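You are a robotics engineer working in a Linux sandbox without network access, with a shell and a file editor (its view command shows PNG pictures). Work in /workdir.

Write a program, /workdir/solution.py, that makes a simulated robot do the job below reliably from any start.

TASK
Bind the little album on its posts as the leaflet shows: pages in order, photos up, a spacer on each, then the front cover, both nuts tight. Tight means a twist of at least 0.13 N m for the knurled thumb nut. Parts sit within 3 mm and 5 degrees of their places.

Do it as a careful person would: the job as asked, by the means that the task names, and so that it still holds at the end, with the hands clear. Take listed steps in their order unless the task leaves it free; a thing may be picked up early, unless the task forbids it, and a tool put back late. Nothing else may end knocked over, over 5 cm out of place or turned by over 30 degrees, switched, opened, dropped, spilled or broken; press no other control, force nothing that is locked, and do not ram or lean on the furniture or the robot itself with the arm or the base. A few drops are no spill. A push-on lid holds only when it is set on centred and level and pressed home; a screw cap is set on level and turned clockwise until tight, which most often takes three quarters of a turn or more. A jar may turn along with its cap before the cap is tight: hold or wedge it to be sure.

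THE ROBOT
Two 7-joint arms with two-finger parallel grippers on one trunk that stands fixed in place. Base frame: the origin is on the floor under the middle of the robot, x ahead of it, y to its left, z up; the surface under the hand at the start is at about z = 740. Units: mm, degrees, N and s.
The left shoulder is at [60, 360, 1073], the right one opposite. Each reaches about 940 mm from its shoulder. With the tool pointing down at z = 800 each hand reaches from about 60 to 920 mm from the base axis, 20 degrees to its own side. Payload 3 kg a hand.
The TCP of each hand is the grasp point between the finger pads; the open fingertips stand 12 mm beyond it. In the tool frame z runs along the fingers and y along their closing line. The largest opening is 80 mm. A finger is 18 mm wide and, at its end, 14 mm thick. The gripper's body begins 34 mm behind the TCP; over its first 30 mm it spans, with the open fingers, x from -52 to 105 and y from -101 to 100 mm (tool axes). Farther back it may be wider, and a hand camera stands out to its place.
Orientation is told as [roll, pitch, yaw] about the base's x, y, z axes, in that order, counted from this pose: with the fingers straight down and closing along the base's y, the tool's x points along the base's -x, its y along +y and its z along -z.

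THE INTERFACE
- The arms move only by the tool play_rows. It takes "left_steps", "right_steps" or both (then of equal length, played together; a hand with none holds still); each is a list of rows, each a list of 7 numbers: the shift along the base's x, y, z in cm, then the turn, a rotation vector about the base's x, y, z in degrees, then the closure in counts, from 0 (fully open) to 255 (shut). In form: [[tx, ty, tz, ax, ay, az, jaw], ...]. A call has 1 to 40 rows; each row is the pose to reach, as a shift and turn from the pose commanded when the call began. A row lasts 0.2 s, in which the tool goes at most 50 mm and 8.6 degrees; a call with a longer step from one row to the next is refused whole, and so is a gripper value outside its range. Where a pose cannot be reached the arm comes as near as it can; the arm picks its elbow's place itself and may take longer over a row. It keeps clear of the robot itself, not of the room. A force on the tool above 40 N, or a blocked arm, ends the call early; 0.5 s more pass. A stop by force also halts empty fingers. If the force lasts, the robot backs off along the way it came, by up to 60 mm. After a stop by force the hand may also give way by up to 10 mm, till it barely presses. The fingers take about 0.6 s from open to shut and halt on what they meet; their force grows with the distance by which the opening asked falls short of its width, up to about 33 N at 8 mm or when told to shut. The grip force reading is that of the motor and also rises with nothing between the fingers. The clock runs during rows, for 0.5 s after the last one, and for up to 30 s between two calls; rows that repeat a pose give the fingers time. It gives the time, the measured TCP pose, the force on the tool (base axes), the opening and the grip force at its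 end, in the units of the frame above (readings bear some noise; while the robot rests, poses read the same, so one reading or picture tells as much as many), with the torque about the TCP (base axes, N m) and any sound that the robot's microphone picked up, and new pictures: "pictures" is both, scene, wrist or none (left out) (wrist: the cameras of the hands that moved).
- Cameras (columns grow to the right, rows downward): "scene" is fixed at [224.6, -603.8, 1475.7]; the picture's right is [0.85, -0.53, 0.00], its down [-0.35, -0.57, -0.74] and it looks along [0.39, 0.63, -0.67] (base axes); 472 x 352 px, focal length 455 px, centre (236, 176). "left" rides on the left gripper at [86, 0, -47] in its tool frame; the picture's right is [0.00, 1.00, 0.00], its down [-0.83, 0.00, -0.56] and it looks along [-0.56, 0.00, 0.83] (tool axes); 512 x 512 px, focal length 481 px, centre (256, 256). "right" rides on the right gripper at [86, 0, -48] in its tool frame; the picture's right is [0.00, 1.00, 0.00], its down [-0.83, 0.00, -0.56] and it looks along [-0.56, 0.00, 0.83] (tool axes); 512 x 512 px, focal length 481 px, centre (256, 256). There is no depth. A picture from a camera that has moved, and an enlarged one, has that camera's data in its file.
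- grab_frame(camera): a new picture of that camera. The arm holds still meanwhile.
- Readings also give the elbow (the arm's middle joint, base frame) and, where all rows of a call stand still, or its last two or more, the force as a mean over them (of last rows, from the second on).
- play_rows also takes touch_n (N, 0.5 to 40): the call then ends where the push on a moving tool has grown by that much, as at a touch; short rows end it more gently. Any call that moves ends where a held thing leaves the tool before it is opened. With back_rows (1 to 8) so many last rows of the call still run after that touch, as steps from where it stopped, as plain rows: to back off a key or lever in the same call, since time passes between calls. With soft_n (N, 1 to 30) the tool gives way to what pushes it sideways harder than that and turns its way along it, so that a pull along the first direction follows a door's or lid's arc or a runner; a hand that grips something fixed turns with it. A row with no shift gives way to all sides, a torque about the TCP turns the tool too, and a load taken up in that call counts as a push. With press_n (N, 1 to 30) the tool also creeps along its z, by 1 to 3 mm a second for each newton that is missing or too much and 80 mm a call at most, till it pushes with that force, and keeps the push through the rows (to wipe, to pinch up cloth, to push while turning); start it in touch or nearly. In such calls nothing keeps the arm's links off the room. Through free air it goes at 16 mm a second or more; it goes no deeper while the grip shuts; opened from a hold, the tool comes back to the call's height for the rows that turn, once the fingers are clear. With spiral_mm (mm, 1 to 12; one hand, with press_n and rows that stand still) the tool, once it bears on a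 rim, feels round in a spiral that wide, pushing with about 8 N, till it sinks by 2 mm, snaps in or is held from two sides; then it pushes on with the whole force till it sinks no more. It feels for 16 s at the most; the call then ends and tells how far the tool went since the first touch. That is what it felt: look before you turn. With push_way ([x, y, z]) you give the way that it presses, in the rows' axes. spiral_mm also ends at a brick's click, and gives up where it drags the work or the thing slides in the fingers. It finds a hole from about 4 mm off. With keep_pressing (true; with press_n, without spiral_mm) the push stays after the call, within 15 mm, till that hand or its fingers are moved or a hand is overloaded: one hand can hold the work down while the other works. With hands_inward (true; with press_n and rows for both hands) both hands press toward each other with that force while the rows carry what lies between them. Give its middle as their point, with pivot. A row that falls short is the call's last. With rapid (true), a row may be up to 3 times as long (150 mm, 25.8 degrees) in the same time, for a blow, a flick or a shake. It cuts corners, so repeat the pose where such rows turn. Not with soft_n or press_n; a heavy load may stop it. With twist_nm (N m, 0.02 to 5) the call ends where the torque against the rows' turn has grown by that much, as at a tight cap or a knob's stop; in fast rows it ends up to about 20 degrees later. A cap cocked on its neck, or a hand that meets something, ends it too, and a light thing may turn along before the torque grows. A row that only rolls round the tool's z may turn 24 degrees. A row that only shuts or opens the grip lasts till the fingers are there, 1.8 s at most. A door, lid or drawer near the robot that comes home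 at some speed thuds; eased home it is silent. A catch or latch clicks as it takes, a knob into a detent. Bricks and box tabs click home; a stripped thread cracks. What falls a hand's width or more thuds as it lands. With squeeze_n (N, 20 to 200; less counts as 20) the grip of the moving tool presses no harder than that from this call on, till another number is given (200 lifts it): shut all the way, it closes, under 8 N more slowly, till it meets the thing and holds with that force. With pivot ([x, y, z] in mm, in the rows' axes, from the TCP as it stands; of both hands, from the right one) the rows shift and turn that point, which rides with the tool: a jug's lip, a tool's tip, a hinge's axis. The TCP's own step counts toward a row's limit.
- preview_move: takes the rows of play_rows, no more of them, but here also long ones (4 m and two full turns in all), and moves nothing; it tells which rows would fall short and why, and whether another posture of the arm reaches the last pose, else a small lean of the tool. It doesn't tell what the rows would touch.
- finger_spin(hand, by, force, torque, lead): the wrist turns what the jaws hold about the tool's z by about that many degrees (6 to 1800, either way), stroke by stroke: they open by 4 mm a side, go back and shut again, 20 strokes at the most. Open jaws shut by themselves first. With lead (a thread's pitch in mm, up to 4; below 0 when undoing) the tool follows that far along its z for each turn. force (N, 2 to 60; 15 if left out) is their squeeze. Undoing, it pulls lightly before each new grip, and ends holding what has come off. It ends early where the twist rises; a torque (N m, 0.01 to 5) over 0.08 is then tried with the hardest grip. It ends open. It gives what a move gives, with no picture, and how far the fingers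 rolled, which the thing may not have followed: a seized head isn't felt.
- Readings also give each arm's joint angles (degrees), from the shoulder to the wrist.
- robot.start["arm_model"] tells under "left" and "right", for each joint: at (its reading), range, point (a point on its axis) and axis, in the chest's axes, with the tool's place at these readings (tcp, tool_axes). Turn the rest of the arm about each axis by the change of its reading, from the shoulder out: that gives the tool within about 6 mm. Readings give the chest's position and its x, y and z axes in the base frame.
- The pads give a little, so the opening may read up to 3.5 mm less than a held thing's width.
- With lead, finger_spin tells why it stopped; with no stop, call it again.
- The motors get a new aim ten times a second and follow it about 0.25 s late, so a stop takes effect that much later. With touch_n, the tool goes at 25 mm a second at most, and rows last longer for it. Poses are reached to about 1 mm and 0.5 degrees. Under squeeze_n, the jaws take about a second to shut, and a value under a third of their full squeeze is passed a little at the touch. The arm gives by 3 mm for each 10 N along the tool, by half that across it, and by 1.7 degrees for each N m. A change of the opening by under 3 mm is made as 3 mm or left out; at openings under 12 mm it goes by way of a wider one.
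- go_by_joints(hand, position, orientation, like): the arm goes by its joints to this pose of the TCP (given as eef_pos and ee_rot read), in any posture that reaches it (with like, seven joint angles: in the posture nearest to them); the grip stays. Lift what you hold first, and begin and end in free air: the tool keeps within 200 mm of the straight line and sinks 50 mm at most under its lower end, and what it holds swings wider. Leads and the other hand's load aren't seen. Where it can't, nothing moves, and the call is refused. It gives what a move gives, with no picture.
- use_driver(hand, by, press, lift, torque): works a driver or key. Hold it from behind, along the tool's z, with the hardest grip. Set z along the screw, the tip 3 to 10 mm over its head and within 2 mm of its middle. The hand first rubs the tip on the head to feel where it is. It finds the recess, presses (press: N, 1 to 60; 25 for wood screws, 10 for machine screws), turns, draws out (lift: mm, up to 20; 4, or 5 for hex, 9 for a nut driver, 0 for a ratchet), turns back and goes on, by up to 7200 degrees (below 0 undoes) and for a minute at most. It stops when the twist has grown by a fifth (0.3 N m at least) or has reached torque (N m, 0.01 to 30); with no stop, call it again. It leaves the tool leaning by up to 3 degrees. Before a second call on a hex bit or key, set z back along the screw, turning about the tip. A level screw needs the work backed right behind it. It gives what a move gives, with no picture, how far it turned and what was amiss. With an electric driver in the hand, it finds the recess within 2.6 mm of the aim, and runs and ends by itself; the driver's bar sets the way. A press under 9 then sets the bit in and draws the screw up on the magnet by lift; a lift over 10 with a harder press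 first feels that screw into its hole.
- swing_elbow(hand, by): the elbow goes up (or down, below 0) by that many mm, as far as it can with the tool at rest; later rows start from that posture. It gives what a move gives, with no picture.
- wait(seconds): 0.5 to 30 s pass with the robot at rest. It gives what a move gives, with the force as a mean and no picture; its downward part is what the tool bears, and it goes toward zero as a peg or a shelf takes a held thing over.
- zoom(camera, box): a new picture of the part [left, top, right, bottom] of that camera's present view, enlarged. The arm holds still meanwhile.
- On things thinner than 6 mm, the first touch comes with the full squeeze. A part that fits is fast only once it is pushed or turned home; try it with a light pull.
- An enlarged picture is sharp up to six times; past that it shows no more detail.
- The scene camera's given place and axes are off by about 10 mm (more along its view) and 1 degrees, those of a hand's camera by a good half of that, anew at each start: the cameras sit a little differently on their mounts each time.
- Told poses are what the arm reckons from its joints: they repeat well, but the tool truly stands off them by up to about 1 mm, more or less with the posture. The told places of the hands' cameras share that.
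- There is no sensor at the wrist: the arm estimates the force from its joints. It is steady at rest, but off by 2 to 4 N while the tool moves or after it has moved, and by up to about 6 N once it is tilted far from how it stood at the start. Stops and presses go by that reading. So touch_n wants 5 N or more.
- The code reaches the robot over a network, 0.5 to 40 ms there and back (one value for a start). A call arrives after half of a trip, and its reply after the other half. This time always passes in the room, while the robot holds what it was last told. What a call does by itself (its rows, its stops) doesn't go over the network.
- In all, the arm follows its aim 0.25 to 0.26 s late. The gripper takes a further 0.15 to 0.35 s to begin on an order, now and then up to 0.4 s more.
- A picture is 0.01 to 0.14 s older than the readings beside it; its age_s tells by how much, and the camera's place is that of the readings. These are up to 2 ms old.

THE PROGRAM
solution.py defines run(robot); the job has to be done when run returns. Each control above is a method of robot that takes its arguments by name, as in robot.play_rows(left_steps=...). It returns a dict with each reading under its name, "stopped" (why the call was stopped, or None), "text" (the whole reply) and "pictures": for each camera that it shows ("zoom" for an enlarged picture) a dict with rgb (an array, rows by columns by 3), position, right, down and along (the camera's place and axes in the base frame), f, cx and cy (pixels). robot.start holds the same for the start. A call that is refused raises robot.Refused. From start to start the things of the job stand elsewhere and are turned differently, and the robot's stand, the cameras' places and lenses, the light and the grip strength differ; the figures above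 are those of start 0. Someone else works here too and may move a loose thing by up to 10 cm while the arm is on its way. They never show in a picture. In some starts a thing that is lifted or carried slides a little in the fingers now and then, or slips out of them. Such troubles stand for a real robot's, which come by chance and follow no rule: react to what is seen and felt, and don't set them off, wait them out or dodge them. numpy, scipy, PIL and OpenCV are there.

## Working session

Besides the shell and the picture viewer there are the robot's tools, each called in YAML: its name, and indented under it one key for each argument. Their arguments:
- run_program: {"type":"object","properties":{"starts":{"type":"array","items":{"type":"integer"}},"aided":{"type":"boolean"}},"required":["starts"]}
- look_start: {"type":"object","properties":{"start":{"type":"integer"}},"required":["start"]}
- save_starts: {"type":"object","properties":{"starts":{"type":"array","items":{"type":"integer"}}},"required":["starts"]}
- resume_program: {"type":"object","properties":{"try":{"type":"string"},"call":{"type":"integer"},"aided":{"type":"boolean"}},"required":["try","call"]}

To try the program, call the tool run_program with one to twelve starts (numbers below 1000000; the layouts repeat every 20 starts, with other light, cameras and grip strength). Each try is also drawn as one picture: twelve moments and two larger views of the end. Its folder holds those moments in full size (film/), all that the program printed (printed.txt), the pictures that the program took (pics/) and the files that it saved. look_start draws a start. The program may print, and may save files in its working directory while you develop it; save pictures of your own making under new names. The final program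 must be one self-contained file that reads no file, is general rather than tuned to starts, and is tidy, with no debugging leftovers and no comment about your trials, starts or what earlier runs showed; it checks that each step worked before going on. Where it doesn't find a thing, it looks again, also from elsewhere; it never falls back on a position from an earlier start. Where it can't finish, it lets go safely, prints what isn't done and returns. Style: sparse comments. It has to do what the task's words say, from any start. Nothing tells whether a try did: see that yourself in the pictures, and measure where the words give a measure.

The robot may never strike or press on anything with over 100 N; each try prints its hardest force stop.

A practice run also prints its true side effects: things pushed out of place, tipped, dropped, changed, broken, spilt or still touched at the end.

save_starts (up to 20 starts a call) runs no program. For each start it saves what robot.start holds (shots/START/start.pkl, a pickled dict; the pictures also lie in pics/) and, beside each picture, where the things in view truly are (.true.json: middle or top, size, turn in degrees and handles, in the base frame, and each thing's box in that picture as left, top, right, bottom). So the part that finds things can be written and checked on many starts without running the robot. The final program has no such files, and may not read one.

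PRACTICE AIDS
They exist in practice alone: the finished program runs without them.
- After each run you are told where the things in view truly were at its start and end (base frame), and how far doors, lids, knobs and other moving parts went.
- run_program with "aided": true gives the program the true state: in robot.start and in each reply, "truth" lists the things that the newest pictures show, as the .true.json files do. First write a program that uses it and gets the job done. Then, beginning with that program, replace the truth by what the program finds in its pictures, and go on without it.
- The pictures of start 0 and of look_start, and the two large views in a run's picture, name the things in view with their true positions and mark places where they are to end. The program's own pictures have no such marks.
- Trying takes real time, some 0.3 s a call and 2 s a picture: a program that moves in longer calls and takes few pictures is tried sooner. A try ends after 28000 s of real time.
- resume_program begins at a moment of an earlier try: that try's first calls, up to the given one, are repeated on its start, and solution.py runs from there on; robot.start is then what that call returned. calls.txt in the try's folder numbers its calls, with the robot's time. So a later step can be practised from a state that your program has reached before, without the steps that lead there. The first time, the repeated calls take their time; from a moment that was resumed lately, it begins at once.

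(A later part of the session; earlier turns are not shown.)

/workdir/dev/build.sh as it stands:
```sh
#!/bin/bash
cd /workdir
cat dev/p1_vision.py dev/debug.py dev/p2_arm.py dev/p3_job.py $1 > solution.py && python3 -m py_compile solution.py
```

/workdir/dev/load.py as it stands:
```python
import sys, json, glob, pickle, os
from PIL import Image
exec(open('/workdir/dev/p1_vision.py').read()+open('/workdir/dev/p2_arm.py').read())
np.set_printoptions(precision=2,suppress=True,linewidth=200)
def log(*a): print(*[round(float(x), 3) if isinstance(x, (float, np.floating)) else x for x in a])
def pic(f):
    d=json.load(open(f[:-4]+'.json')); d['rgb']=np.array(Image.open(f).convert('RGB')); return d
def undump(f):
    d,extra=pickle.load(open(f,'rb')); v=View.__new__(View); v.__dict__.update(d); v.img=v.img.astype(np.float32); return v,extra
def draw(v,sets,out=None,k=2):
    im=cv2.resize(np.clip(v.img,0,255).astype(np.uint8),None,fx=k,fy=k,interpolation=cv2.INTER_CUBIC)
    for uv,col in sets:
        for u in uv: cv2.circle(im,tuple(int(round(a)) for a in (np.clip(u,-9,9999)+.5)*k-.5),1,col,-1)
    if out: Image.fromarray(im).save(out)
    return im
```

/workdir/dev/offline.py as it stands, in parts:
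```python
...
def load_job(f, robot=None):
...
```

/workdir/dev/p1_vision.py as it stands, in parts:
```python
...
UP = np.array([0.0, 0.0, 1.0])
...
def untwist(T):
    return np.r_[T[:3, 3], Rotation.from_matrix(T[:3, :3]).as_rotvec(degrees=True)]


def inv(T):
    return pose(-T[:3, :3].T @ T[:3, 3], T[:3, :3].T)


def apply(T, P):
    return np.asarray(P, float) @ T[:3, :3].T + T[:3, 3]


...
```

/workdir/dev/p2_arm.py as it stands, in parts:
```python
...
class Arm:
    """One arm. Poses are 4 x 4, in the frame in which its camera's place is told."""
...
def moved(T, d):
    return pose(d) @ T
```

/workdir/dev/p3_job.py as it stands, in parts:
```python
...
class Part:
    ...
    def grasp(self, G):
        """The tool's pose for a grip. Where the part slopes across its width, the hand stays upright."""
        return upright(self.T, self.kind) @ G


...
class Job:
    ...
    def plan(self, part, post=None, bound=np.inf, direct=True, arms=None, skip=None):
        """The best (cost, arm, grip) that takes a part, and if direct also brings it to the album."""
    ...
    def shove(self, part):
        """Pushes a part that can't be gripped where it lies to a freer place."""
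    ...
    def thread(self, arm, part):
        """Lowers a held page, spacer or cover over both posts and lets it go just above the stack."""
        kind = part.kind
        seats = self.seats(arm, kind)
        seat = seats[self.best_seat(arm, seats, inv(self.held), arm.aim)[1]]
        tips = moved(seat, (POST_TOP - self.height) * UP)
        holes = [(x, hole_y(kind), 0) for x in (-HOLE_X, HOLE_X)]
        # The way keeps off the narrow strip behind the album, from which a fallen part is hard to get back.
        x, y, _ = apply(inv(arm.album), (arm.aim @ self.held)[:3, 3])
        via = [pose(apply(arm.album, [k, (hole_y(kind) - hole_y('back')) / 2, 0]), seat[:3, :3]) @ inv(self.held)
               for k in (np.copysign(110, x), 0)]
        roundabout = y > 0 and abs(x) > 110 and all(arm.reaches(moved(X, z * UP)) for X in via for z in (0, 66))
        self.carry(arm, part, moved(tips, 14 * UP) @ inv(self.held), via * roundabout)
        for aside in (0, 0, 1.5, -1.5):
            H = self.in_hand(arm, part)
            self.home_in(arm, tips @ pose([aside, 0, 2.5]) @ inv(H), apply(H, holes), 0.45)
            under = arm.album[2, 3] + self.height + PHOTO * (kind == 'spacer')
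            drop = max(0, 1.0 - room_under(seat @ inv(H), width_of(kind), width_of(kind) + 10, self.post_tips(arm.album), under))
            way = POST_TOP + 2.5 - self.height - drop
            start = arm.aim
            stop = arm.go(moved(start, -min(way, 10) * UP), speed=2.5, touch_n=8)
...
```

```bash
cd /workdir; sed -i 's/, via \* roundabout)/, via if roundabout else ())/' dev/p3_job.py; cat dev/offline.py; cat > dev/smoke.py <<'EOF'
exec(open('/workdir/dev/offline.py').read())
import glob
def mock(job):
    def play(self, path, **o):
        path = list(path); self.paths = getattr(self, 'paths', []) + [path]
        prev = self.aim
        for T in path:
            d = untwist(inv(prev) @ T)
            assert np.linalg.norm(d[:3]) < 50 and (np.linalg.norm(d[3:]) < 8.6 or o.get('rapid')), d
            prev = T
        self.aim = path[-1]; self.reading = moved(path[-1], -self.shift); self.reply = {'stopped': None, 't': 0, 'text': ''}
    Arm.play = play
    Arm.unwind = lambda self: None
    Job.in_hand = lambda self, arm, part: self.held
for st in ('1004', '1013', '1016', '1014'):
    f = sorted(glob.glob(f'runs/024_start{st}/state_*'), key=lambda s: float(s.split('_')[-1][:-4]))[0]
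    job = load_job(f); job.futile = []; mock(job)
    job.parts = [p for p in job.parts if p is not job.target]
    for part in list(job.parts):
        if part.kind not in ('spacer', 'cover', 'green'): continue
        c, arm, G = job.plan(part)
        if arm is None: print(st, part.kind, 'no direct'); continue
        arm.aim = moved(part.grasp(G), 12 * UP); job.held = inv(G); arm.paths = []; T0 = part.T
        job.thread(arm, part); part.T = T0
        P = np.array([apply(inv(arm.album), (T @ inv(G))[:3, 3]) for T in arm.paths[0]])
        print(st, part.kind, arm.hand, len(P), P[::max(1, len(P) // 7)].round().astype(int).tolist())
job = load_job(sorted(glob.glob('runs/024_start1005/state_*'))[-1]); job.futile = []
for _ in range(4):
    T = job.target.T; job.shove(job.target); job.target.T = T
EOF
OMP_NUM_THREADS=1 python3 dev/smoke.py | grep -v "^  home\|^  enter\|^  down"
```

```text
exec(open('/workdir/dev/load.py').read()+open('/workdir/dev/p3_job.py').read())
import time
def dump(*a,**k): pass
def truth(j): pass
def load_job(f, robot=None):
    d=pickle.load(open(f,'rb'))
    job=Job.__new__(Job); job.robot=robot
    def mk(c,x):
        o=c.__new__(c); o.__dict__.update(x); return o
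    job.__dict__.update({k:v for k,v in d.items() if k[0]!='_'})
    job.parts=[mk(Part,x) for x in d['_parts']]; job.rests=[mk(Part,x) for x in d['_rests']]
    job.arms=[mk(Arm,x) for x in d['_arms']]; job.active=job.arms[d['_active']]
    job.target=job.parts[d['_target']] if d['_target'] is not None else None
    return job
1004 cover right 31 [[208, 70, 11], [171, 43, 32], [127, 12, 65], [104, 0, 65], [49, 0, 65], [1, 0, 65], [0, 0, 67], [0, 0, 66]]
1004 spacer right 20 [[-2, -170, 11], [-2, -152, 16], [-1, -127, 23], [-1, -102, 30], [-1, -76, 38], [-1, -51, 45], [0, -26, 53], [0, 0, 65], [0, 19, 66], [0, 20, 66]]
1004 spacer right 39 [[-325, 20, 12], [-258, 22, 28], [-187, 13, 24], [-127, -4, 67], [-91, -10, 20], [-22, -10, 20], [0, -3, 65], [0, 20, 65]]
1004 spacer right 29 [[-380, 21, 12], [-322, 27, 29], [-255, 30, 35], [-189, 31, 34], [-126, 29, 46], [-65, 25, 73], [-8, 21, 66], [0, 20, 66]]
1004 green no direct
1004 spacer right 39 [[323, 16, 12], [265, 9, 16], [198, 1, 15], [131, -7, 65], [91, -10, 29], [22, -10, 34], [0, -3, 65], [0, 20, 65]]
1004 spacer right 43 [[379, 19, 11], [306, 11, 18], [226, 2, 15], [145, -6, 53], [91, -10, 29], [8, -10, 25], [0, 7, 65], [0, 20, 66]]
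1013 cover right 31 [[210, 75, 11], [172, 46, 32], [128, 13, 65], [104, 0, 65], [49, 0, 65], [1, 0, 65], [0, 0, 67], [0, 0, 66]]
1013 spacer right 20 [[2, -169, 13], [2, -151, 17], [2, -126, 25], [1, -101, 32], [1, -76, 39], [1, -51, 46], [1, -25, 53], [0, 0, 65], [0, 19, 66], [0, 20, 66]]
1013 spacer left 39 [[-325, 21, 12], [-266, 12, 21], [-199, 3, 19], [-131, -7, 65], [-91, -10, 22], [-22, -10, 34], [0, -3, 65], [0, 20, 65]]
1013 spacer left 43 [[-380, 21, 12], [-307, 12, 21], [-226, 3, 20], [-145, -6, 54], [-91, -10, 22], [-8, -10, 22], [0, 7, 65], [0, 20, 66]]
1013 spacer right 39 [[326, 25, 11], [267, 15, 14], [199, 4, 14], [132, -6, 65], [91, -10, 22], [22, -10, 34], [0, -3, 65], [0, 20, 65]]
1013 green left 31 [[-210, 69, 12], [-172, 43, 33], [-128, 12, 65], [-105, 0, 65], [-50, 0, 65], [-1, 0, 65], [0, 0, 67], [0, 0, 66]]
1013 spacer right 43 [[381, 26, 12], [308, 16, 15], [227, 5, 14], [145, -5, 53], [91, -10, 22], [8, -10, 25], [0, 7, 65], [0, 20, 66]]
1016 cover right 31 [[211, 70, 11], [173, 44, 32], [128, 12, 65], [104, 0, 65], [49, 0, 65], [1, 0, 65], [0, 0, 67], [0, 0, 66]]
1016 spacer right 20 [[1, -171, 11], [1, -153, 16], [1, -128, 23], [0, -102, 30], [0, -77, 38], [0, -51, 45], [0, -26, 53], [0, 0, 65], [0, 19, 66], [0, 20, 66]]
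1016 spacer left 39 [[-325, 20, 11], [-266, 12, 21], [-199, 2, 22], [-132, -7, 65], [-91, -10, 22], [-22, -10, 34], [0, -3, 65], [0, 20, 65]]
1016 spacer right 39 [[326, 20, 12], [266, 11, 15], [199, 2, 14], [132, -7, 65], [91, -10, 22], [22, -10, 34], [0, -3, 65], [0, 19, 65]]
1016 spacer left 43 [[-380, 20, 11], [-307, 12, 20], [-226, 3, 22], [-145, -6, 54], [-91, -10, 22], [-8, -10, 22], [0, 7, 65], [0, 20, 66]]
1016 green no direct
1016 spacer right 43 [[381, 21, 11], [308, 12, 16], [226, 3, 14], [145, -6, 53], [91, -10, 22], [8, -10, 25], [0, 7, 65], [0, 20, 66]]
1014 cover right 31 [[212, 68, 11], [173, 43, 33], [128, 12, 65], [104, 0, 65], [49, 0, 65], [1, 0, 65], [0, 0, 67], [0, 0, 66]]
1014 spacer left 43 [[-378, 17, 11], [-306, 10, 20], [-225, 2, 19], [-145, -6, 54], [-91, -10, 22], [-8, -10, 25], [0, 7, 65], [0, 20, 66]]
1014 spacer left 39 [[-323, 18, 11], [-265, 10, 20], [-198, 1, 18], [-131, -7, 65], [-91, -10, 22], [-22, -10, 34], [0, -3, 65], [0, 20, 65]]
1014 spacer right 38 [[325, 21, 12], [259, 15, 17], [187, 5, 19], [118, -8, 65], [77, -10, 22], [8, -10, 34], [0, 2, 65], [0, 20, 66]]
1014 spacer left 20 [[2, -170, 11], [2, -153, 16], [2, -127, 23], [1, -102, 30], [1, -76, 38], [1, -51, 45], [1, -26, 53], [0, 0, 65], [0, 19, 66], [0, 20, 66]]
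1014 spacer right 42 [[380, 21, 12], [301, 16, 17], [215, 6, 16], [131, -7, 65], [77, -10, 22], [1, -10, 22], [0, 12, 65]]
1014 green left 31 [[-208, 66, 12], [-171, 41, 32], [-127, 12, 65], [-104, 0, 65], [-49, 0, 65], [-1, 0, 65], [0, 0, 67], [0, 0, 66]]
shove spacer right -22.898 1 [ 790.28 -185.17  769.42] [ 781.95 -172.7   769.74] 15.0
  shoved [ 781.95 -172.7   769.74] None
shove spacer right -69.25 1 [ 790.28 -185.17  769.42] [ 781.95 -172.7   769.74] 15.0
  shoved [ 781.95 -172.7   769.74] None
shove spacer right -106.791 1 [ 790.28 -185.17  769.42] [ 781.95 -172.7   769.74] 15.0
  shoved [ 781.95 -172.7   769.74] None
shove spacer right -102.847 1 [ 790.28 -185.17  769.42] [ 781.95 -172.7   769.74] 15.0
  shoved [ 781.95 -172.7   769.74] None
```

```bash
cd /workdir; sed -i 's/for k in (np.copysign(110, x), 0)\]/for k in (np.copysign(min(abs(x) - 100, 160), x), 0)]/' dev/p3_job.py; OMP_NUM_THREADS=1 python3 dev/smoke.py | grep "^1004\|^1013"; dev/build.sh dev/stress.py
```

```text
1004 cover right 31 [[208, 70, 11], [170, 43, 32], [126, 12, 65], [103, 0, 65], [49, 0, 65], [1, 0, 65], [0, 0, 67], [0, 0, 66]]
1004 spacer right 20 [[-2, -170, 11], [-2, -152, 16], [-1, -127, 23], [-1, -102, 30], [-1, -76, 38], [-1, -51, 45], [0, -26, 53], [0, 0, 65], [0, 19, 66], [0, 20, 66]]
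1004 spacer right 26 [[-325, 20, 12], [-284, 26, 27], [-234, 30, 27], [-185, 31, 30], [-137, 31, 38], [-92, 28, 69], [-48, 25, 68], [-8, 21, 65], [0, 20, 66]]
1004 spacer right 29 [[-380, 21, 12], [-322, 27, 29], [-255, 30, 35], [-189, 31, 34], [-126, 29, 46], [-65, 25, 73], [-8, 21, 66], [0, 20, 66]]
1004 green no direct
1004 spacer right 40 [[323, 16, 12], [268, 7, 15], [205, -3, 15], [160, -10, 17], [101, -10, 20], [35, -10, 46], [0, -8, 65], [0, 17, 65]]
1004 spacer right 43 [[379, 19, 11], [305, 9, 18], [223, -2, 15], [160, -10, 17], [88, -10, 22], [8, -10, 25], [0, 7, 65], [0, 20, 66]]
1013 cover right 31 [[210, 75, 11], [173, 46, 32], [128, 13, 65], [105, 0, 65], [50, 0, 65], [1, 0, 65], [0, 0, 67], [0, 0, 66]]
1013 spacer right 20 [[2, -169, 13], [2, -151, 17], [2, -126, 25], [1, -101, 32], [1, -76, 39], [1, -51, 46], [1, -25, 53], [0, 0, 65], [0, 19, 66], [0, 20, 66]]
1013 spacer left 40 [[-325, 21, 12], [-269, 10, 21], [-206, -1, 18], [-160, -10, 18], [-101, -10, 20], [-35, -10, 46], [0, -8, 42], [0, 17, 65]]
1013 spacer left 43 [[-380, 21, 12], [-306, 10, 21], [-223, -1, 19], [-160, -10, 18], [-88, -10, 22], [-8, -10, 22], [0, 7, 65], [0, 20, 66]]
1013 spacer right 40 [[326, 25, 11], [270, 13, 14], [206, 0, 14], [160, -10, 17], [101, -10, 20], [35, -10, 46], [0, -8, 65], [0, 17, 65]]
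1013 green left 31 [[-210, 69, 12], [-173, 43, 33], [-128, 12, 65], [-105, 0, 65], [-50, 0, 65], [-1, 0, 65], [0, 0, 67], [0, 0, 66]]
1013 spacer right 44 [[381, 26, 12], [311, 14, 15], [233, 2, 14], [161, -10, 17], [101, -10, 20], [21, -10, 34], [0, 2, 65], [0, 20, 66]]
```

run_program:
  starts: [1004,1005,1008,1013,1014,1016,1017,1019,2000,2003,2006,2011]
  aided: true

```text
start 1004: the program ran to its end; ended at 1162 s after 694 calls; force stops 0; side effects: none; picture: runs/032_start1004/film.png
truly, at the start (base frame, mm): red album page middle [695.0, -380.0, 767.0], turned -90.0 degrees; spacer strip middle [755.0, 155.0, 766.0], turned 0.0 degrees; yellow album page middle [585.0, 40.0, 767.0], turned -90.0 degrees; spacer strip middle [755.0, 210.0, 766.0], turned 0.0 degrees; green album page middle [805.0, 40.0, 767.0], turned -90.0 degrees; spacer strip middle [755.0, -495.0, 766.0], turned 0.0 degrees; teal album page middle [585.0, -380.0, 767.0], turned -90.0 degrees; spacer strip middle [755.0, -550.0, 766.0], turned 0.0 degrees; pink album page middle [695.0, 40.0, 767.0], turned -90.0 degrees; spacer strip middle [565.0, -170.0, 766.0], turned -90.0 degrees; front cover middle [805.0, -380.0, 766.0], turned -90.0 degrees; knurled thumb nut middle [630.0, -135.0, 759.0], turned -90.0 degrees; knurled thumb nut middle [630.0, -205.0, 759.0], turned -90.0 degrees; grey project board middle [695.0, -170.0, 755.0], turned -90.0 degrees; back cover middle [735.0, -170.0, 792.0], turned -90.0 degrees; red twine middle [812.0, 312.0, 745.0]
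truly, at the end (base frame, mm): red album page middle [735.0, -170.0, 773.0], turned -90.0 degrees; yellow album page middle [735.0, -169.0, 780.0], turned -90.0 degrees; spacer strip middle [755.0, -170.0, 802.0], turned -90.0 degrees; green album page middle [735.0, -170.0, 787.0], turned -90.0 degrees; teal album page middle [735.0, -170.0, 794.0], turned -90.0 degrees; pink album page middle [735.0, -170.0, 800.0], turned -90.0 degrees; spacer strip middle [755.0, -169.0, 775.0], turned -90.0 degrees; front cover middle [736.0, -170.0, 806.0], turned -90.0 degrees; knurled thumb nut middle [736.0, -215.0, 816.0], turned -103.0 degrees; knurled thumb nut middle [756.0, -120.0, 819.0], turned -54.0 degrees
Trying again: the right arm stopped: dropped for practice.
Trying again: the right arm stopped: dropped for practice.
Trying again: the right arm stopped: dropped for practice.
Trying again: the right arm stopped: dropped for practice.
Trying again: the left arm stopped: dropped for practice.
Trying again: the right arm stopped: dropped for practice.
Trying again: the right arm stopped: dropped for practice.
Trying again: the right arm stopped: dropped for practice.
Trying again: the right arm stopped: dropped for practice.
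Trying again: the right arm stopped: dropped for practice.
Trying again: the fingers met something beside the spacer.
Trying again: the right arm stopped: dropped for practice.
Trying again: the right arm stopped: dropped for practice.
Trying again: the right arm stopped: dropped for practice.
Not done: Can't get local object '_tighten2.<locals>.skip'. Still to go on: nut.

start 1005: the program ran to its end; ended at 1461 s after 823 calls; force stops 0; side effects: none; picture: runs/032_start1005/film.png
truly, at the start (base frame, mm): red album page middle [695.0, -280.0, 767.0], turned -90.0 degrees; spacer strip middle [755.0, 255.0, 766.0], turned 0.0 degrees; yellow album page middle [585.0, 140.0, 767.0], turned -90.0 degrees; spacer strip middle [755.0, 310.0, 766.0], turned 0.0 degrees; green album page middle [805.0, 140.0, 767.0], turned -90.0 degrees; spacer strip middle [755.0, -395.0, 766.0], turned 0.0 degrees; teal album page middle [585.0, -280.0, 767.0], turned -90.0 degrees; spacer strip middle [755.0, -450.0, 766.0], turned 0.0 degrees; pink album page middle [695.0, 140.0, 767.0], turned -90.0 degrees; spacer strip middle [565.0, -70.0, 766.0], turned -90.0 degrees; front cover middle [805.0, -280.0, 766.0], turned -90.0 degrees; knurled thumb nut middle [630.0, -35.0, 759.0], turned -90.0 degrees; knurled thumb nut middle [627.0, -124.0, 759.0], turned 14.0 degrees; grey project board middle [695.0, -70.0, 755.0], turned -90.0 degrees; back cover middle [735.0, -70.0, 792.0], turned -90.0 degrees
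truly, at the end (base frame, mm): red album page middle [736.0, -69.0, 773.0], turned -90.0 degrees; spacer strip middle [756.0, -68.0, 810.0], turned -90.0 degrees; yellow album page middle [736.0, -70.0, 780.0], turned -90.0 degrees; spacer strip middle [755.0, 310.0, 766.0], turned 0.0 degrees; green album page middle [735.0, -69.0, 787.0], turned -90.0 degrees; teal album page middle [735.0, -70.0, 794.0], turned -90.0 degrees; pink album page middle [694.0, 140.0, 767.0], turned -90.0 degrees; front cover middle [806.0, -280.0, 766.0], turned -90.0 degrees; knurled thumb nut middle [630.0, -35.0, 759.0], turned -90.0 degrees; knurled thumb nut middle [627.0, -124.0, 759.0], turned 14.0 degrees
Trying again: the right arm stopped: dropped for practice.
Trying again: the right arm stopped: dropped for practice.
Trying again: the right arm stopped: dropped for practice.
Trying again: the right arm stopped: dropped for practice.
Trying again: the left arm stopped: dropped for practice.
Trying again: the right arm stopped: dropped for practice.
Trying again: the fingers met something beside the spacer.
Trying again: the right arm stopped: dropped for practice.
Trying again: the left arm stopped: dropped for practice.
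Trying again: the spacer is not seen flat on the stack.
Trying again: the spacer is not seen flat on the stack.
Trying again: the spacer is not seen flat on the stack.
Trying again: the spacer is not seen flat on the stack.
Trying again: the spacer is not seen flat on the stack.
Trying again: the spacer is not seen flat on the stack.
Trying again: the spacer is not seen flat on the stack.
Trying again: the spacer is not seen flat on the stack.
Trying again: the spacer is not seen flat on the stack.
Not done: the spacer could not be put on. Still to go on: pink page, front cover, spacer, spacer, nut, nut.

start 1008: the program ran to its end; ended at 1179 s after 693 calls; force stops 0; side effects: none; picture: runs/032_start1008/film.png
truly, at the start (base frame, mm): red album page middle [695.0, -280.0, 767.0], turned -90.0 degrees; spacer strip middle [755.0, 255.0, 766.0], turned 0.0 degrees; yellow album page middle [585.0, 140.0, 767.0], turned -90.0 degrees; spacer strip middle [755.0, 310.0, 766.0], turned 0.0 degrees; green album page middle [805.0, 140.0, 767.0], turned -90.0 degrees; spacer strip middle [755.0, -395.0, 766.0], turned 0.0 degrees; teal album page middle [585.0, -280.0, 767.0], turned -90.0 degrees; spacer strip middle [755.0, -450.0, 766.0], turned 0.0 degrees; pink album page middle [695.0, 140.0, 767.0], turned -90.0 degrees; spacer strip middle [565.0, -70.0, 766.0], turned -90.0 degrees; front cover middle [805.0, -280.0, 766.0], turned -90.0 degrees; knurled thumb nut middle [617.0, -29.0, 759.0], turned -117.0 degrees; knurled thumb nut middle [630.0, -105.0, 759.0], turned -90.0 degrees; grey project board middle [695.0, -70.0, 755.0], turned -90.0 degrees; back cover middle [735.0, -70.0, 792.0], turned -90.0 degrees
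truly, at the end (base frame, mm): spacer strip middle [755.0, -70.0, 795.0], turned -90.0 degrees; yellow album page middle [734.0, -69.0, 780.0], turned -90.0 degrees; spacer strip middle [755.0, -69.0, 802.0], turned 90.0 degrees; green album page middle [735.0, -70.0, 787.0], turned -90.0 degrees; teal album page middle [735.0, -69.0, 794.0], turned -90.0 degrees; pink album page middle [735.0, -70.0, 800.0], turned -90.0 degrees; front cover middle [735.0, -70.0, 806.0], turned -90.0 degrees; knurled thumb nut middle [755.0, -20.0, 819.0], turned -51.0 degrees; knurled thumb nut middle [657.0, -108.0, 759.0], turned -93.0 degrees
Trying again: the right arm stopped: dropped for practice.
Trying again: the right arm stopped: dropped for practice.
Trying again: the right arm stopped: dropped for practice.
Trying again: the right arm stopped: dropped for practice.
Trying again: the left arm stopped: dropped for practice.
Trying again: the right arm stopped: dropped for practice.
Trying again: the right arm stopped: dropped for practice.
Trying again: the left arm stopped: dropped for practice.
Trying again: the left arm stopped: dropped for practice.
Trying again: the left arm stopped: dropped for practice.
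Trying again: the left arm stopped: out of reach.
Trying again: the right arm stopped: dropped for practice.
Trying again: the right arm stopped: dropped for practice.
Trying again: the right arm stopped: dropped for practice.
Not done: Can't get local object '_tighten2.<locals>.skip'. Still to go on: nut.

start 1013: the program ran to its end; ended at 1400 s after 764 calls; force stops 0; side effects: none; picture: runs/032_start1013/film.png
truly, at the start (base frame, mm): red album page middle [595.0, -230.0, 767.0], turned -90.0 degrees; spacer strip middle [655.0, 305.0, 766.0], turned 0.0 degrees; yellow album page middle [485.0, 190.0, 767.0], turned -90.0 degrees; spacer strip middle [655.0, 360.0, 766.0], turned 0.0 degrees; green album page middle [705.0, 190.0, 767.0], turned -90.0 degrees; spacer strip middle [655.0, -345.0, 766.0], turned 0.0 degrees; teal album page middle [485.0, -230.0, 767.0], turned -90.0 degrees; spacer strip middle [655.0, -400.0, 766.0], turned 0.0 degrees; pink album page middle [595.0, 190.0, 767.0], turned -90.0 degrees; spacer strip middle [465.0, -20.0, 766.0], turned -90.0 degrees; front cover middle [705.0, -230.0, 766.0], turned -90.0 degrees; knurled thumb nut middle [530.0, 15.0, 759.0], turned -90.0 degrees; knurled thumb nut middle [527.0, -38.0, 759.0], turned -170.0 degrees; back cover middle [635.0, -20.0, 792.0], turned -90.0 degrees; grey project board middle [595.0, -20.0, 755.0], turned -90.0 degrees
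truly, at the end (base frame, mm): red album page middle [636.0, -20.0, 773.0], turned -90.0 degrees; spacer strip middle [655.0, -21.0, 795.0], turned -90.0 degrees; yellow album page middle [635.0, -20.0, 780.0], turned -90.0 degrees; spacer strip middle [655.0, -19.0, 802.0], turned -90.0 degrees; green album page middle [635.0, -19.0, 787.0], turned -90.0 degrees; spacer strip middle [655.0, -20.0, 782.0], turned 90.0 degrees; teal album page middle [635.0, -19.0, 794.0], turned -90.0 degrees; spacer strip middle [654.0, -20.0, 788.0], turned 90.0 degrees; pink album page middle [634.0, -20.0, 800.0], turned -90.0 degrees; spacer strip middle [655.0, -20.0, 775.0], turned -90.0 degrees; front cover middle [634.0, -20.0, 806.0], turned -90.0 degrees; knurled thumb nut middle [655.0, 30.0, 819.0], turned -129.0 degrees; knurled thumb nut middle [635.0, -78.0, 816.0], turned 88.0 degrees; red twine middle [712.0, 462.0, 745.0]
Trying again: the right arm stopped: dropped for practice.
Trying again: the right arm stopped: dropped for practice.
Trying again: the left arm stopped: dropped for practice.
Trying again: the right arm stopped: dropped for practice.
Trying again: the spacer slid in the fingers.
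Trying again: the left arm stopped: dropped for practice.
Trying again: the right arm stopped: dropped for practice.
Trying again: the right arm stopped: dropped for practice.
Trying again: the left arm stopped: dropped for practice.
Trying again: the left arm stopped: dropped for practice.
Trying again: the left arm stopped: dropped for practice.
Trying again: the right arm stopped: dropped for practice.
Trying again: the left arm stopped: dropped for practice.
Trying again: the right arm stopped: dropped for practice.
Not done: Can't get local object '_tighten2.<locals>.skip'. Still to go on: nut.

start 1014: the program ran to its end; ended at 1330 s after 781 calls; force stops 0; side effects: none; picture: runs/032_start1014/film.png
truly, at the start (base frame, mm): red album page middle [695.0, -180.0, 767.0], turned -90.0 degrees; spacer strip middle [755.0, 355.0, 766.0], turned 0.0 degrees; yellow album page middle [585.0, 240.0, 767.0], turned -90.0 degrees; spacer strip middle [755.0, 410.0, 766.0], turned 0.0 degrees; green album page middle [805.0, 240.0, 767.0], turned -90.0 degrees; spacer strip middle [755.0, -295.0, 766.0], turned 0.0 degrees; teal album page middle [585.0, -180.0, 767.0], turned -90.0 degrees; spacer strip middle [755.0, -350.0, 766.0], turned 0.0 degrees; pink album page middle [695.0, 240.0, 767.0], turned -90.0 degrees; spacer strip middle [565.0, 30.0, 766.0], turned -90.0 degrees; front cover middle [805.0, -180.0, 766.0], turned -90.0 degrees; knurled thumb nut middle [630.0, 65.0, 759.0], turned -90.0 degrees; knurled thumb nut middle [644.0, -6.0, 759.0], turned 46.0 degrees; back cover middle [735.0, 30.0, 792.0], turned -90.0 degrees; grey project board middle [695.0, 30.0, 755.0], turned -90.0 degrees
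truly, at the end (base frame, mm): red album page middle [735.0, 30.0, 773.0], turned -90.0 degrees; spacer strip middle [754.0, 29.0, 782.0], turned -90.0 degrees; yellow album page middle [734.0, 29.0, 780.0], turned -90.0 degrees; spacer strip middle [755.0, 29.0, 788.0], turned -90.0 degrees; green album page middle [735.0, 29.0, 787.0], turned -90.0 degrees; spacer strip middle [755.0, 30.0, 795.0], turned 90.0 degrees; teal album page middle [735.0, 30.0, 794.0], turned -90.0 degrees; spacer strip middle [755.0, 30.0, 802.0], turned 90.0 degrees; pink album page middle [734.0, 29.0, 800.0], turned -90.0 degrees; spacer strip middle [754.0, 30.0, 775.0], turned -90.0 degrees; front cover middle [735.0, 30.0, 806.0], turned -90.0 degrees; knurled thumb nut middle [755.0, 80.0, 819.0], turned -83.0 degrees; knurled thumb nut middle [688.0, -12.0, 759.0], turned 63.0 degrees
Trying again: the right arm stopped: dropped for practice.
Trying again: the left arm stopped: dropped for practice.
Trying again: the left arm stopped: dropped for practice.
Trying again: the left arm stopped: dropped for practice.
Trying again: the left arm stopped: dropped for practice.
Trying again: the left arm stopped: dropped for practice.
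Trying again: the spacer is not seen well in the fingers.
Trying again: the right arm stopped: dropped for practice.
Trying again: the right arm stopped: dropped for practice.
Trying again: the left arm stopped: dropped for practice.
Trying again: the right arm stopped: dropped for practice.
Trying again: the right arm stopped: dropped for practice.
Trying again: the front cover is not where it was.
Trying again: the left arm stopped: dropped for practice.
Trying again: the right arm stopped: dropped for practice.
Not done: Can't get local object '_tighten2.<locals>.skip'. Still to go on: nut.

start 1016: the program ran to its end; ended at 1727 s after 897 calls; force stops 0; side effects: none; picture: runs/032_start1016/film.png
truly, at the start (base frame, mm): red album page middle [545.0, -280.0, 767.0], turned -90.0 degrees; spacer strip middle [605.0, 255.0, 766.0], turned 0.0 degrees; yellow album page middle [435.0, 140.0, 767.0], turned -90.0 degrees; spacer strip middle [605.0, 310.0, 766.0], turned 0.0 degrees; green album page middle [655.0, 140.0, 767.0], turned -90.0 degrees; spacer strip middle [605.0, -395.0, 766.0], turned 0.0 degrees; teal album page middle [435.0, -280.0, 767.0], turned -90.0 degrees; spacer strip middle [605.0, -450.0, 766.0], turned 0.0 degrees; pink album page middle [545.0, 140.0, 767.0], turned -90.0 degrees; spacer strip middle [415.0, -70.0, 766.0], turned -90.0 degrees; front cover middle [655.0, -280.0, 766.0], turned -90.0 degrees; knurled thumb nut middle [461.0, -20.0, 759.0], turned 21.0 degrees; knurled thumb nut middle [480.0, -105.0, 759.0], turned -90.0 degrees; back cover middle [585.0, -70.0, 792.0], turned -90.0 degrees; grey project board middle [545.0, -70.0, 755.0], turned -90.0 degrees; red twine middle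 [662.0, 412.0, 745.0]
truly, at the end (base frame, mm): red album page middle [584.0, -70.0, 773.0], turned -90.0 degrees; spacer strip middle [605.0, -69.0, 795.0], turned -90.0 degrees; yellow album page middle [585.0, -69.0, 780.0], turned -90.0 degrees; spacer strip middle [605.0, -69.0, 802.0], turned -90.0 degrees; green album page middle [584.0, -70.0, 787.0], turned -90.0 degrees; spacer strip middle [604.0, -70.0, 782.0], turned 90.0 degrees; teal album page middle [584.0, -70.0, 794.0], turned -90.0 degrees; spacer strip middle [604.0, -70.0, 788.0], turned 90.0 degrees; pink album page middle [584.0, -69.0, 800.0], turned -90.0 degrees; spacer strip middle [605.0, -70.0, 775.0], turned -90.0 degrees; front cover middle [585.0, -70.0, 806.0], turned -90.0 degrees; knurled thumb nut middle [605.0, -20.0, 819.0], turned 97.0 degrees; knurled thumb nut middle [586.0, -117.0, 813.0], turned -70.0 degrees; red twine middle [662.0, 412.0, 745.0]
Trying again: the right arm stopped: dropped for practice.
Trying again: the right arm stopped: dropped for practice.
Trying again: the spacer slid in the fingers.
Trying again: the spacer slid in the fingers.
Trying again: the left arm stopped: dropped for practice.
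Trying again: the right arm stopped: dropped for practice.
Trying again: the left arm stopped: dropped for practice.
Trying again: the green page is not in the fingers.
Trying again: the right arm stopped: dropped for practice.
Trying again: the right arm stopped: dropped for practice.
Trying again: the left arm stopped: dropped for practice.
Trying again: the left arm stopped: dropped for practice.
Trying again: the left arm stopped: dropped for practice.
Trying again: the right arm stopped: dropped for practice.
Trying again: the right arm stopped: dropped for practice.
Trying again: the right arm stopped: dropped for practice.
Not done: Can't get local object '_tighten2.<locals>.skip'. Still to go on: nut.

start 1017: the program ran to its end; ended at 1643 s after 918 calls; force stops 0; side effects: none; picture: runs/032_start1017/film.png
truly, at the start (base frame, mm): red album page middle [645.0, -230.0, 767.0], turned -90.0 degrees; spacer strip middle [705.0, 305.0, 766.0], turned 0.0 degrees; yellow album page middle [535.0, 190.0, 767.0], turned -90.0 degrees; spacer strip middle [705.0, 360.0, 766.0], turned 0.0 degrees; green album page middle [755.0, 190.0, 767.0], turned -90.0 degrees; spacer strip middle [705.0, -345.0, 766.0], turned 0.0 degrees; teal album page middle [535.0, -230.0, 767.0], turned -90.0 degrees; spacer strip middle [705.0, -400.0, 766.0], turned 0.0 degrees; pink album page middle [645.0, 190.0, 767.0], turned -90.0 degrees; spacer strip middle [515.0, -20.0, 766.0], turned -90.0 degrees; front cover middle [755.0, -230.0, 766.0], turned -90.0 degrees; knurled thumb nut middle [580.0, 15.0, 759.0], turned -90.0 degrees; knurled thumb nut middle [580.0, -55.0, 759.0], turned -90.0 degrees; grey project board middle [645.0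, -20.0, 755.0], turned -90.0 degrees; back cover middle [685.0, -20.0, 792.0], turned -90.0 degrees
truly, at the end (base frame, mm): red album page middle [685.0, -19.0, 773.0], turned -90.0 degrees; yellow album page middle [685.0, -19.0, 780.0], turned -90.0 degrees; green album page middle [685.0, -20.0, 787.0], turned -90.0 degrees; teal album page middle [685.0, -19.0, 794.0], turned -90.0 degrees; pink album page middle [685.0, -20.0, 800.0], turned -90.0 degrees; front cover middle [685.0, -20.0, 806.0], turned -90.0 degrees; knurled thumb nut middle [648.0, 25.0, 759.0], turned -112.0 degrees; knurled thumb nut middle [580.0, -55.0, 759.0], turned -90.0 degrees
Trying again: the right arm stopped: dropped for practice.
Trying again: the right arm stopped: dropped for practice.
Trying again: the spacer slid in the fingers.
Trying again: the left arm stopped: dropped for practice.
Trying again: the right arm stopped: dropped for practice.
Trying again: the right arm stopped: stopped in row 8 (right hand): the held thing left the tool; the commanded pose is now the measured one.
Trying again: the left arm stopped: dropped for practice.
Trying again: the right arm stopped: dropped for practice.
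Trying again: the right arm stopped: dropped for practice.
Trying again: the left arm stopped: dropped for practice.
Trying again: the spacer slid in the fingers.
Trying again: the left arm stopped: dropped for practice.
Trying again: the left arm stopped: dropped for practice.
Trying again: the right arm stopped: dropped for practice.
Trying again: the left arm stopped: dropped for practice.
Trying again: the nut could not be picked up.
Trying again: the nut is out of reach.
Trying again: the nut is out of reach.
Trying again: the nut is out of reach.
Trying again: the nut is out of reach.
Trying again: the nut is out of reach.
Trying again: the nut is out of reach.
Trying again: the nut is out of reach.
Trying again: the nut is out of reach.
Not done: the nut could not be put on. Still to go on: nut, nut.

start 1019: the program ran to its end; ended at 1331 s after 766 calls; force stops 0; side effects: none; picture: runs/032_start1019/film.png
truly, at the start (base frame, mm): red album page middle [545.0, -180.0, 767.0], turned -90.0 degrees; spacer strip middle [605.0, 355.0, 766.0], turned 0.0 degrees; yellow album page middle [435.0, 240.0, 767.0], turned -90.0 degrees; spacer strip middle [605.0, 410.0, 766.0], turned 0.0 degrees; green album page middle [655.0, 240.0, 767.0], turned -90.0 degrees; spacer strip middle [605.0, -295.0, 766.0], turned 0.0 degrees; teal album page middle [435.0, -180.0, 767.0], turned -90.0 degrees; spacer strip middle [605.0, -350.0, 766.0], turned 0.0 degrees; pink album page middle [545.0, 240.0, 767.0], turned -90.0 degrees; spacer strip middle [415.0, 30.0, 766.0], turned -90.0 degrees; front cover middle [655.0, -180.0, 766.0], turned -90.0 degrees; knurled thumb nut middle [480.0, 65.0, 759.0], turned -90.0 degrees; knurled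 thumb nut middle [480.0, -5.0, 759.0], turned -90.0 degrees; back cover middle [585.0, 30.0, 792.0], turned -90.0 degrees; grey project board middle [545.0, 30.0, 755.0], turned -90.0 degrees; album leaflet middle [858.0, 1.0, 873.0], turned -100.0 degrees
truly, at the end (base frame, mm): red album page middle [585.0, 31.0, 773.0], turned -90.0 degrees; spacer strip middle [605.0, 31.0, 782.0], turned -90.0 degrees; yellow album page middle [585.0, 31.0, 780.0], turned -90.0 degrees; spacer strip middle [605.0, 31.0, 788.0], turned -90.0 degrees; green album page middle [585.0, 31.0, 787.0], turned -90.0 degrees; spacer strip middle [606.0, 31.0, 795.0], turned 90.0 degrees; teal album page middle [585.0, 30.0, 794.0], turned -90.0 degrees; spacer strip middle [606.0, 31.0, 802.0], turned 90.0 degrees; pink album page middle [585.0, 30.0, 800.0], turned -90.0 degrees; spacer strip middle [605.0, 30.0, 775.0], turned -90.0 degrees; front cover middle [585.0, 31.0, 806.0], turned -90.0 degrees; knurled thumb nut middle [605.0, 81.0, 819.0], turned -126.0 degrees; knurled thumb nut middle [519.0, -10.0, 759.0], turned -99.0 degrees; red twine middle [662.0, 512.0, 745.0]; yellow t-shirt middle [590.0, -736.0, 768.0], its own corners (two of the hem, then the upper outer ends) [[527.0, -718.0, 742.0], [556.0, -805.0, 742.0], [586.0, -832.0, 741.0], [546.0, -653.0, 741.0]], the middle of its top edge [690.0, -757.0, 742.0], 20% lying open
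Trying again: the right arm stopped: dropped for practice.
Trying again: the left arm stopped: dropped for practice.
Trying again: the left arm stopped: dropped for practice.
Trying again: the left arm stopped: dropped for practice.
Trying again: the left arm stopped: dropped for practice.
Trying again: the left arm stopped: dropped for practice.
Trying again: the right arm stopped: dropped for practice.
Trying again: the right arm stopped: dropped for practice.
Trying again: the left arm stopped: dropped for practice.
Trying again: the right arm stopped: dropped for practice.
Trying again: the right arm stopped: dropped for practice.
Trying again: the front cover is not where it was.
Trying again: the left arm stopped: dropped for practice.
Trying again: the right arm stopped: dropped for practice.
Not done: Can't get local object '_tighten2.<locals>.skip'. Still to go on: nut.

start 2000: the program ran to its end; ended at 1765 s after 853 calls; force stops 1, the hardest at 52 N; side effects: none; picture: runs/032_start2000/film.png
truly, at the start (base frame, mm): red album page middle [645.0, -180.0, 767.0], turned -90.0 degrees; spacer strip middle [705.0, 355.0, 766.0], turned 0.0 degrees; yellow album page middle [535.0, 240.0, 767.0], turned -90.0 degrees; spacer strip middle [705.0, 410.0, 766.0], turned 0.0 degrees; green album page middle [755.0, 240.0, 767.0], turned -90.0 degrees; spacer strip middle [705.0, -295.0, 766.0], turned 0.0 degrees; teal album page middle [535.0, -180.0, 767.0], turned -90.0 degrees; spacer strip middle [705.0, -350.0, 766.0], turned 0.0 degrees; pink album page middle [645.0, 240.0, 767.0], turned -90.0 degrees; spacer strip middle [515.0, 30.0, 766.0], turned -90.0 degrees; front cover middle [755.0, -180.0, 766.0],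 turned -90.0 degrees; knurled thumb nut middle [574.0, 81.0, 759.0], turned -144.0 degrees; knurled thumb nut middle [580.0, -5.0, 759.0], turned -90.0 degrees; back cover middle [685.0, 30.0, 792.0], turned -90.0 degrees; grey project board middle [645.0, 30.0, 755.0], turned -90.0 degrees
truly, at the end (base frame, mm): red album page middle [685.0, 29.0, 773.0], turned -90.0 degrees; yellow album page middle [685.0, 30.0, 780.0], turned -90.0 degrees; green album page middle [685.0, 31.0, 787.0], turned -91.0 degrees; teal album page middle [685.0, 31.0, 794.0], turned -91.0 degrees; pink album page middle [685.0, 31.0, 800.0], turned -91.0 degrees; front cover middle [685.0, 30.0, 806.0], turned -90.0 degrees; knurled thumb nut middle [575.0, -51.0, 759.0], turned -37.0 degrees; knurled thumb nut middle [580.0, -5.0, 759.0], turned -90.0 degrees
Trying again: the right arm stopped: dropped for practice.
Trying again: the front cover is not in the fingers.
Trying again: the front cover is not in the fingers.
Trying again: the front cover is not in the fingers.
Trying again: the front cover is not in the fingers.
Trying again: the front cover could not be picked up.
Trying again: the front cover could not be picked up.
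Trying again: the right arm stopped: dropped for practice.
Trying again: the nut is not where it was.
Trying again: the left arm stopped: dropped for practice.
Trying again: the left arm stopped: dropped for practice.
Trying again: the left arm stopped: dropped for practice.
Trying again: the nut slid down its post without taking the thread, and was turned over.
Not done: Can't get local object '_tighten2.<locals>.skip'. Still to go on: nut, nut.

start 2003: the program ran to its end; ended at 905 s after 518 calls; force stops 0; side effects: none; picture: runs/032_start2003/film.png
truly, at the start (base frame, mm): red album page middle [545.0, -280.0, 767.0], turned -90.0 degrees; spacer strip middle [605.0, 255.0, 766.0], turned 0.0 degrees; yellow album page middle [435.0, 140.0, 767.0], turned -90.0 degrees; spacer strip middle [605.0, 310.0, 766.0], turned 0.0 degrees; green album page middle [655.0, 140.0, 767.0], turned -90.0 degrees; spacer strip middle [605.0, -395.0, 766.0], turned 0.0 degrees; teal album page middle [435.0, -280.0, 767.0], turned -90.0 degrees; spacer strip middle [605.0, -450.0, 766.0], turned 0.0 degrees; pink album page middle [545.0, 140.0, 767.0], turned -90.0 degrees; spacer strip middle [415.0, -70.0, 766.0], turned -90.0 degrees; front cover middle [655.0, -280.0, 766.0], turned -90.0 degrees; knurled thumb nut middle [469.0, -25.0, 759.0], turned -79.0 degrees; knurled thumb nut middle [480.0, -105.0, 759.0], turned -90.0 degrees; back cover middle [585.0, -70.0, 792.0], turned -90.0 degrees; grey project board middle [545.0, -70.0, 755.0], turned -90.0 degrees; album leaflet middle [844.0, -101.0, 873.0], turned -87.0 degrees
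truly, at the end (base frame, mm): red album page middle [585.0, -71.0, 773.0], turned -90.0 degrees; spacer strip middle [605.0, -70.0, 795.0], turned -90.0 degrees; yellow album page middle [585.0, -71.0, 780.0], turned -90.0 degrees; spacer strip middle [605.0, -71.0, 802.0], turned -90.0 degrees; green album page middle [585.0, -70.0, 787.0], turned -90.0 degrees; teal album page middle [585.0, -71.0, 794.0], turned -90.0 degrees; spacer strip middle [605.0, -70.0, 788.0], turned 90.0 degrees; pink album page middle [585.0, -70.0, 800.0], turned -90.0 degrees; spacer strip middle [605.0, -71.0, 775.0], turned -90.0 degrees; front cover middle [585.0, -71.0, 806.0], turned -90.0 degrees; knurled thumb nut middle [605.0, -20.0, 819.0], turned -51.0 degrees; knurled thumb nut middle [585.0, -122.0, 816.0], turned -85.0 degrees; red twine middle [662.0, 412.0, 745.0]
Trying again: the right arm stopped: dropped for practice.
Trying again: the right arm stopped: dropped for practice.
Trying again: the right arm stopped: dropped for practice.
Trying again: the right arm stopped: dropped for practice.
Trying again: the right arm stopped: dropped for practice.
Trying again: the right arm stopped: dropped for practice.
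Not done: Can't get local object '_tighten2.<locals>.skip'. Still to go on: nut.

start 2006: the program ran to its end; ended at 885 s after 492 calls; force stops 0; side effects: none; picture: runs/032_start2006/film.png
truly, at the start (base frame, mm): red album page middle [745.0, -230.0, 767.0], turned -90.0 degrees; spacer strip middle [805.0, 305.0, 766.0], turned 0.0 degrees; yellow album page middle [635.0, 190.0, 767.0], turned -90.0 degrees; spacer strip middle [805.0, 360.0, 766.0], turned 0.0 degrees; green album page middle [855.0, 190.0, 767.0], turned -90.0 degrees; spacer strip middle [805.0, -345.0, 766.0], turned 0.0 degrees; teal album page middle [635.0, -230.0, 767.0], turned -90.0 degrees; spacer strip middle [805.0, -400.0, 766.0], turned 0.0 degrees; pink album page middle [745.0, 190.0, 767.0], turned -90.0 degrees; spacer strip middle [615.0, -20.0, 766.0], turned -90.0 degrees; front cover middle [855.0, -230.0, 766.0], turned -90.0 degrees; knurled thumb nut middle [680.0, 15.0, 759.0], turned -90.0 degrees; knurled thumb nut middle [680.0, -55.0, 759.0], turned -90.0 degrees; grey project board middle [745.0, -20.0, 755.0], turned -90.0 degrees; back cover middle [785.0, -20.0, 792.0], turned -90.0 degrees
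truly, at the end (base frame, mm): red album page middle [785.0, -20.0, 773.0], turned -90.0 degrees; spacer strip middle [804.0, -20.0, 795.0], turned -90.0 degrees; yellow album page middle [785.0, -20.0, 780.0], turned -90.0 degrees; spacer strip middle [805.0, -19.0, 802.0], turned -89.0 degrees; green album page middle [785.0, -20.0, 787.0], turned -90.0 degrees; spacer strip middle [805.0, -19.0, 782.0], turned 90.0 degrees; teal album page middle [785.0, -19.0, 794.0], turned -90.0 degrees; spacer strip middle [805.0, -20.0, 788.0], turned -90.0 degrees; pink album page middle [785.0, -20.0, 800.0], turned -90.0 degrees; spacer strip middle [805.0, -20.0, 775.0], turned -90.0 degrees; front cover middle [785.0, -20.0, 806.0], turned -90.0 degrees; knurled thumb nut middle [805.0, 30.0, 819.0], turned -81.0 degrees; knurled thumb nut middle [742.0, -64.0, 759.0], turned -85.0 degrees
Trying again: the right arm stopped: out of reach.
Trying again: the right arm stopped: dropped for practice.
Trying again: the right arm stopped: dropped for practice.
Trying again: the left arm stopped: dropped for practice.
Trying again: the left arm stopped: dropped for practice.
Trying again: the left arm stopped: dropped for practice.
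Trying again: the right arm stopped: dropped for practice.
Not done: Can't get local object '_tighten2.<locals>.skip'. Still to go on: nut.

start 2011: the program ran to its end; ended at 944 s after 543 calls; force stops 0; side effects: none; picture: runs/032_start2011/film.png
truly, at the start (base frame, mm): red album page middle [695.0, -230.0, 767.0], turned -90.0 degrees; spacer strip middle [755.0, 305.0, 766.0], turned 0.0 degrees; yellow album page middle [585.0, 190.0, 767.0], turned -90.0 degrees; spacer strip middle [755.0, 360.0, 766.0], turned 0.0 degrees; green album page middle [805.0, 190.0, 767.0], turned -90.0 degrees; spacer strip middle [755.0, -345.0, 766.0], turned 0.0 degrees; teal album page middle [585.0, -230.0, 767.0], turned -90.0 degrees; spacer strip middle [755.0, -400.0, 766.0], turned 0.0 degrees; pink album page middle [695.0, 190.0, 767.0], turned -90.0 degrees; spacer strip middle [565.0, -20.0, 766.0], turned -90.0 degrees; front cover middle [805.0, -230.0, 766.0], turned -90.0 degrees; knurled thumb nut middle [614.0, 22.0, 759.0], turned -89.0 degrees; knurled thumb nut middle [630.0, -55.0, 759.0], turned -90.0 degrees; back cover middle [735.0, -20.0, 792.0], turned -90.0 degrees; grey project board middle [695.0, -20.0, 755.0], turned -90.0 degrees; red twine middle [812.0, 462.0, 745.0]
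truly, at the end (base frame, mm): red album page middle [735.0, -20.0, 773.0], turned -90.0 degrees; spacer strip middle [755.0, -20.0, 795.0], turned -90.0 degrees; yellow album page middle [736.0, -20.0, 780.0], turned -90.0 degrees; spacer strip middle [754.0, -20.0, 802.0], turned -90.0 degrees; green album page middle [735.0, -20.0, 787.0], turned -90.0 degrees; spacer strip middle [755.0, -20.0, 782.0], turned 90.0 degrees; teal album page middle [735.0, -20.0, 794.0], turned -91.0 degrees; spacer strip middle [755.0, -20.0, 788.0], turned 90.0 degrees; pink album page middle [735.0, -20.0, 800.0], turned -90.0 degrees; spacer strip middle [755.0, -20.0, 775.0], turned -90.0 degrees; front cover middle [735.0, -20.0, 806.0], turned -90.0 degrees; knurled thumb nut middle [755.0, 30.0, 819.0], turned -153.0 degrees; knurled thumb nut middle [726.0, -67.0, 813.0], turned -74.0 degrees
Trying again: the spacer slid in the fingers.
Trying again: the right arm stopped: dropped for practice.
Trying again: the front cover is not seen well in the fingers.
Trying again: the left arm stopped: dropped for practice.
Trying again: the nut is not where it was.
Trying again: the right arm stopped: dropped for practice.
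Trying again: the left arm stopped: dropped for practice.
Trying again: the left arm stopped: dropped for practice.
Trying again: the right arm stopped: dropped for practice.
Not done: Can't get local object '_tighten2.<locals>.skip'. Still to go on: nut.
```

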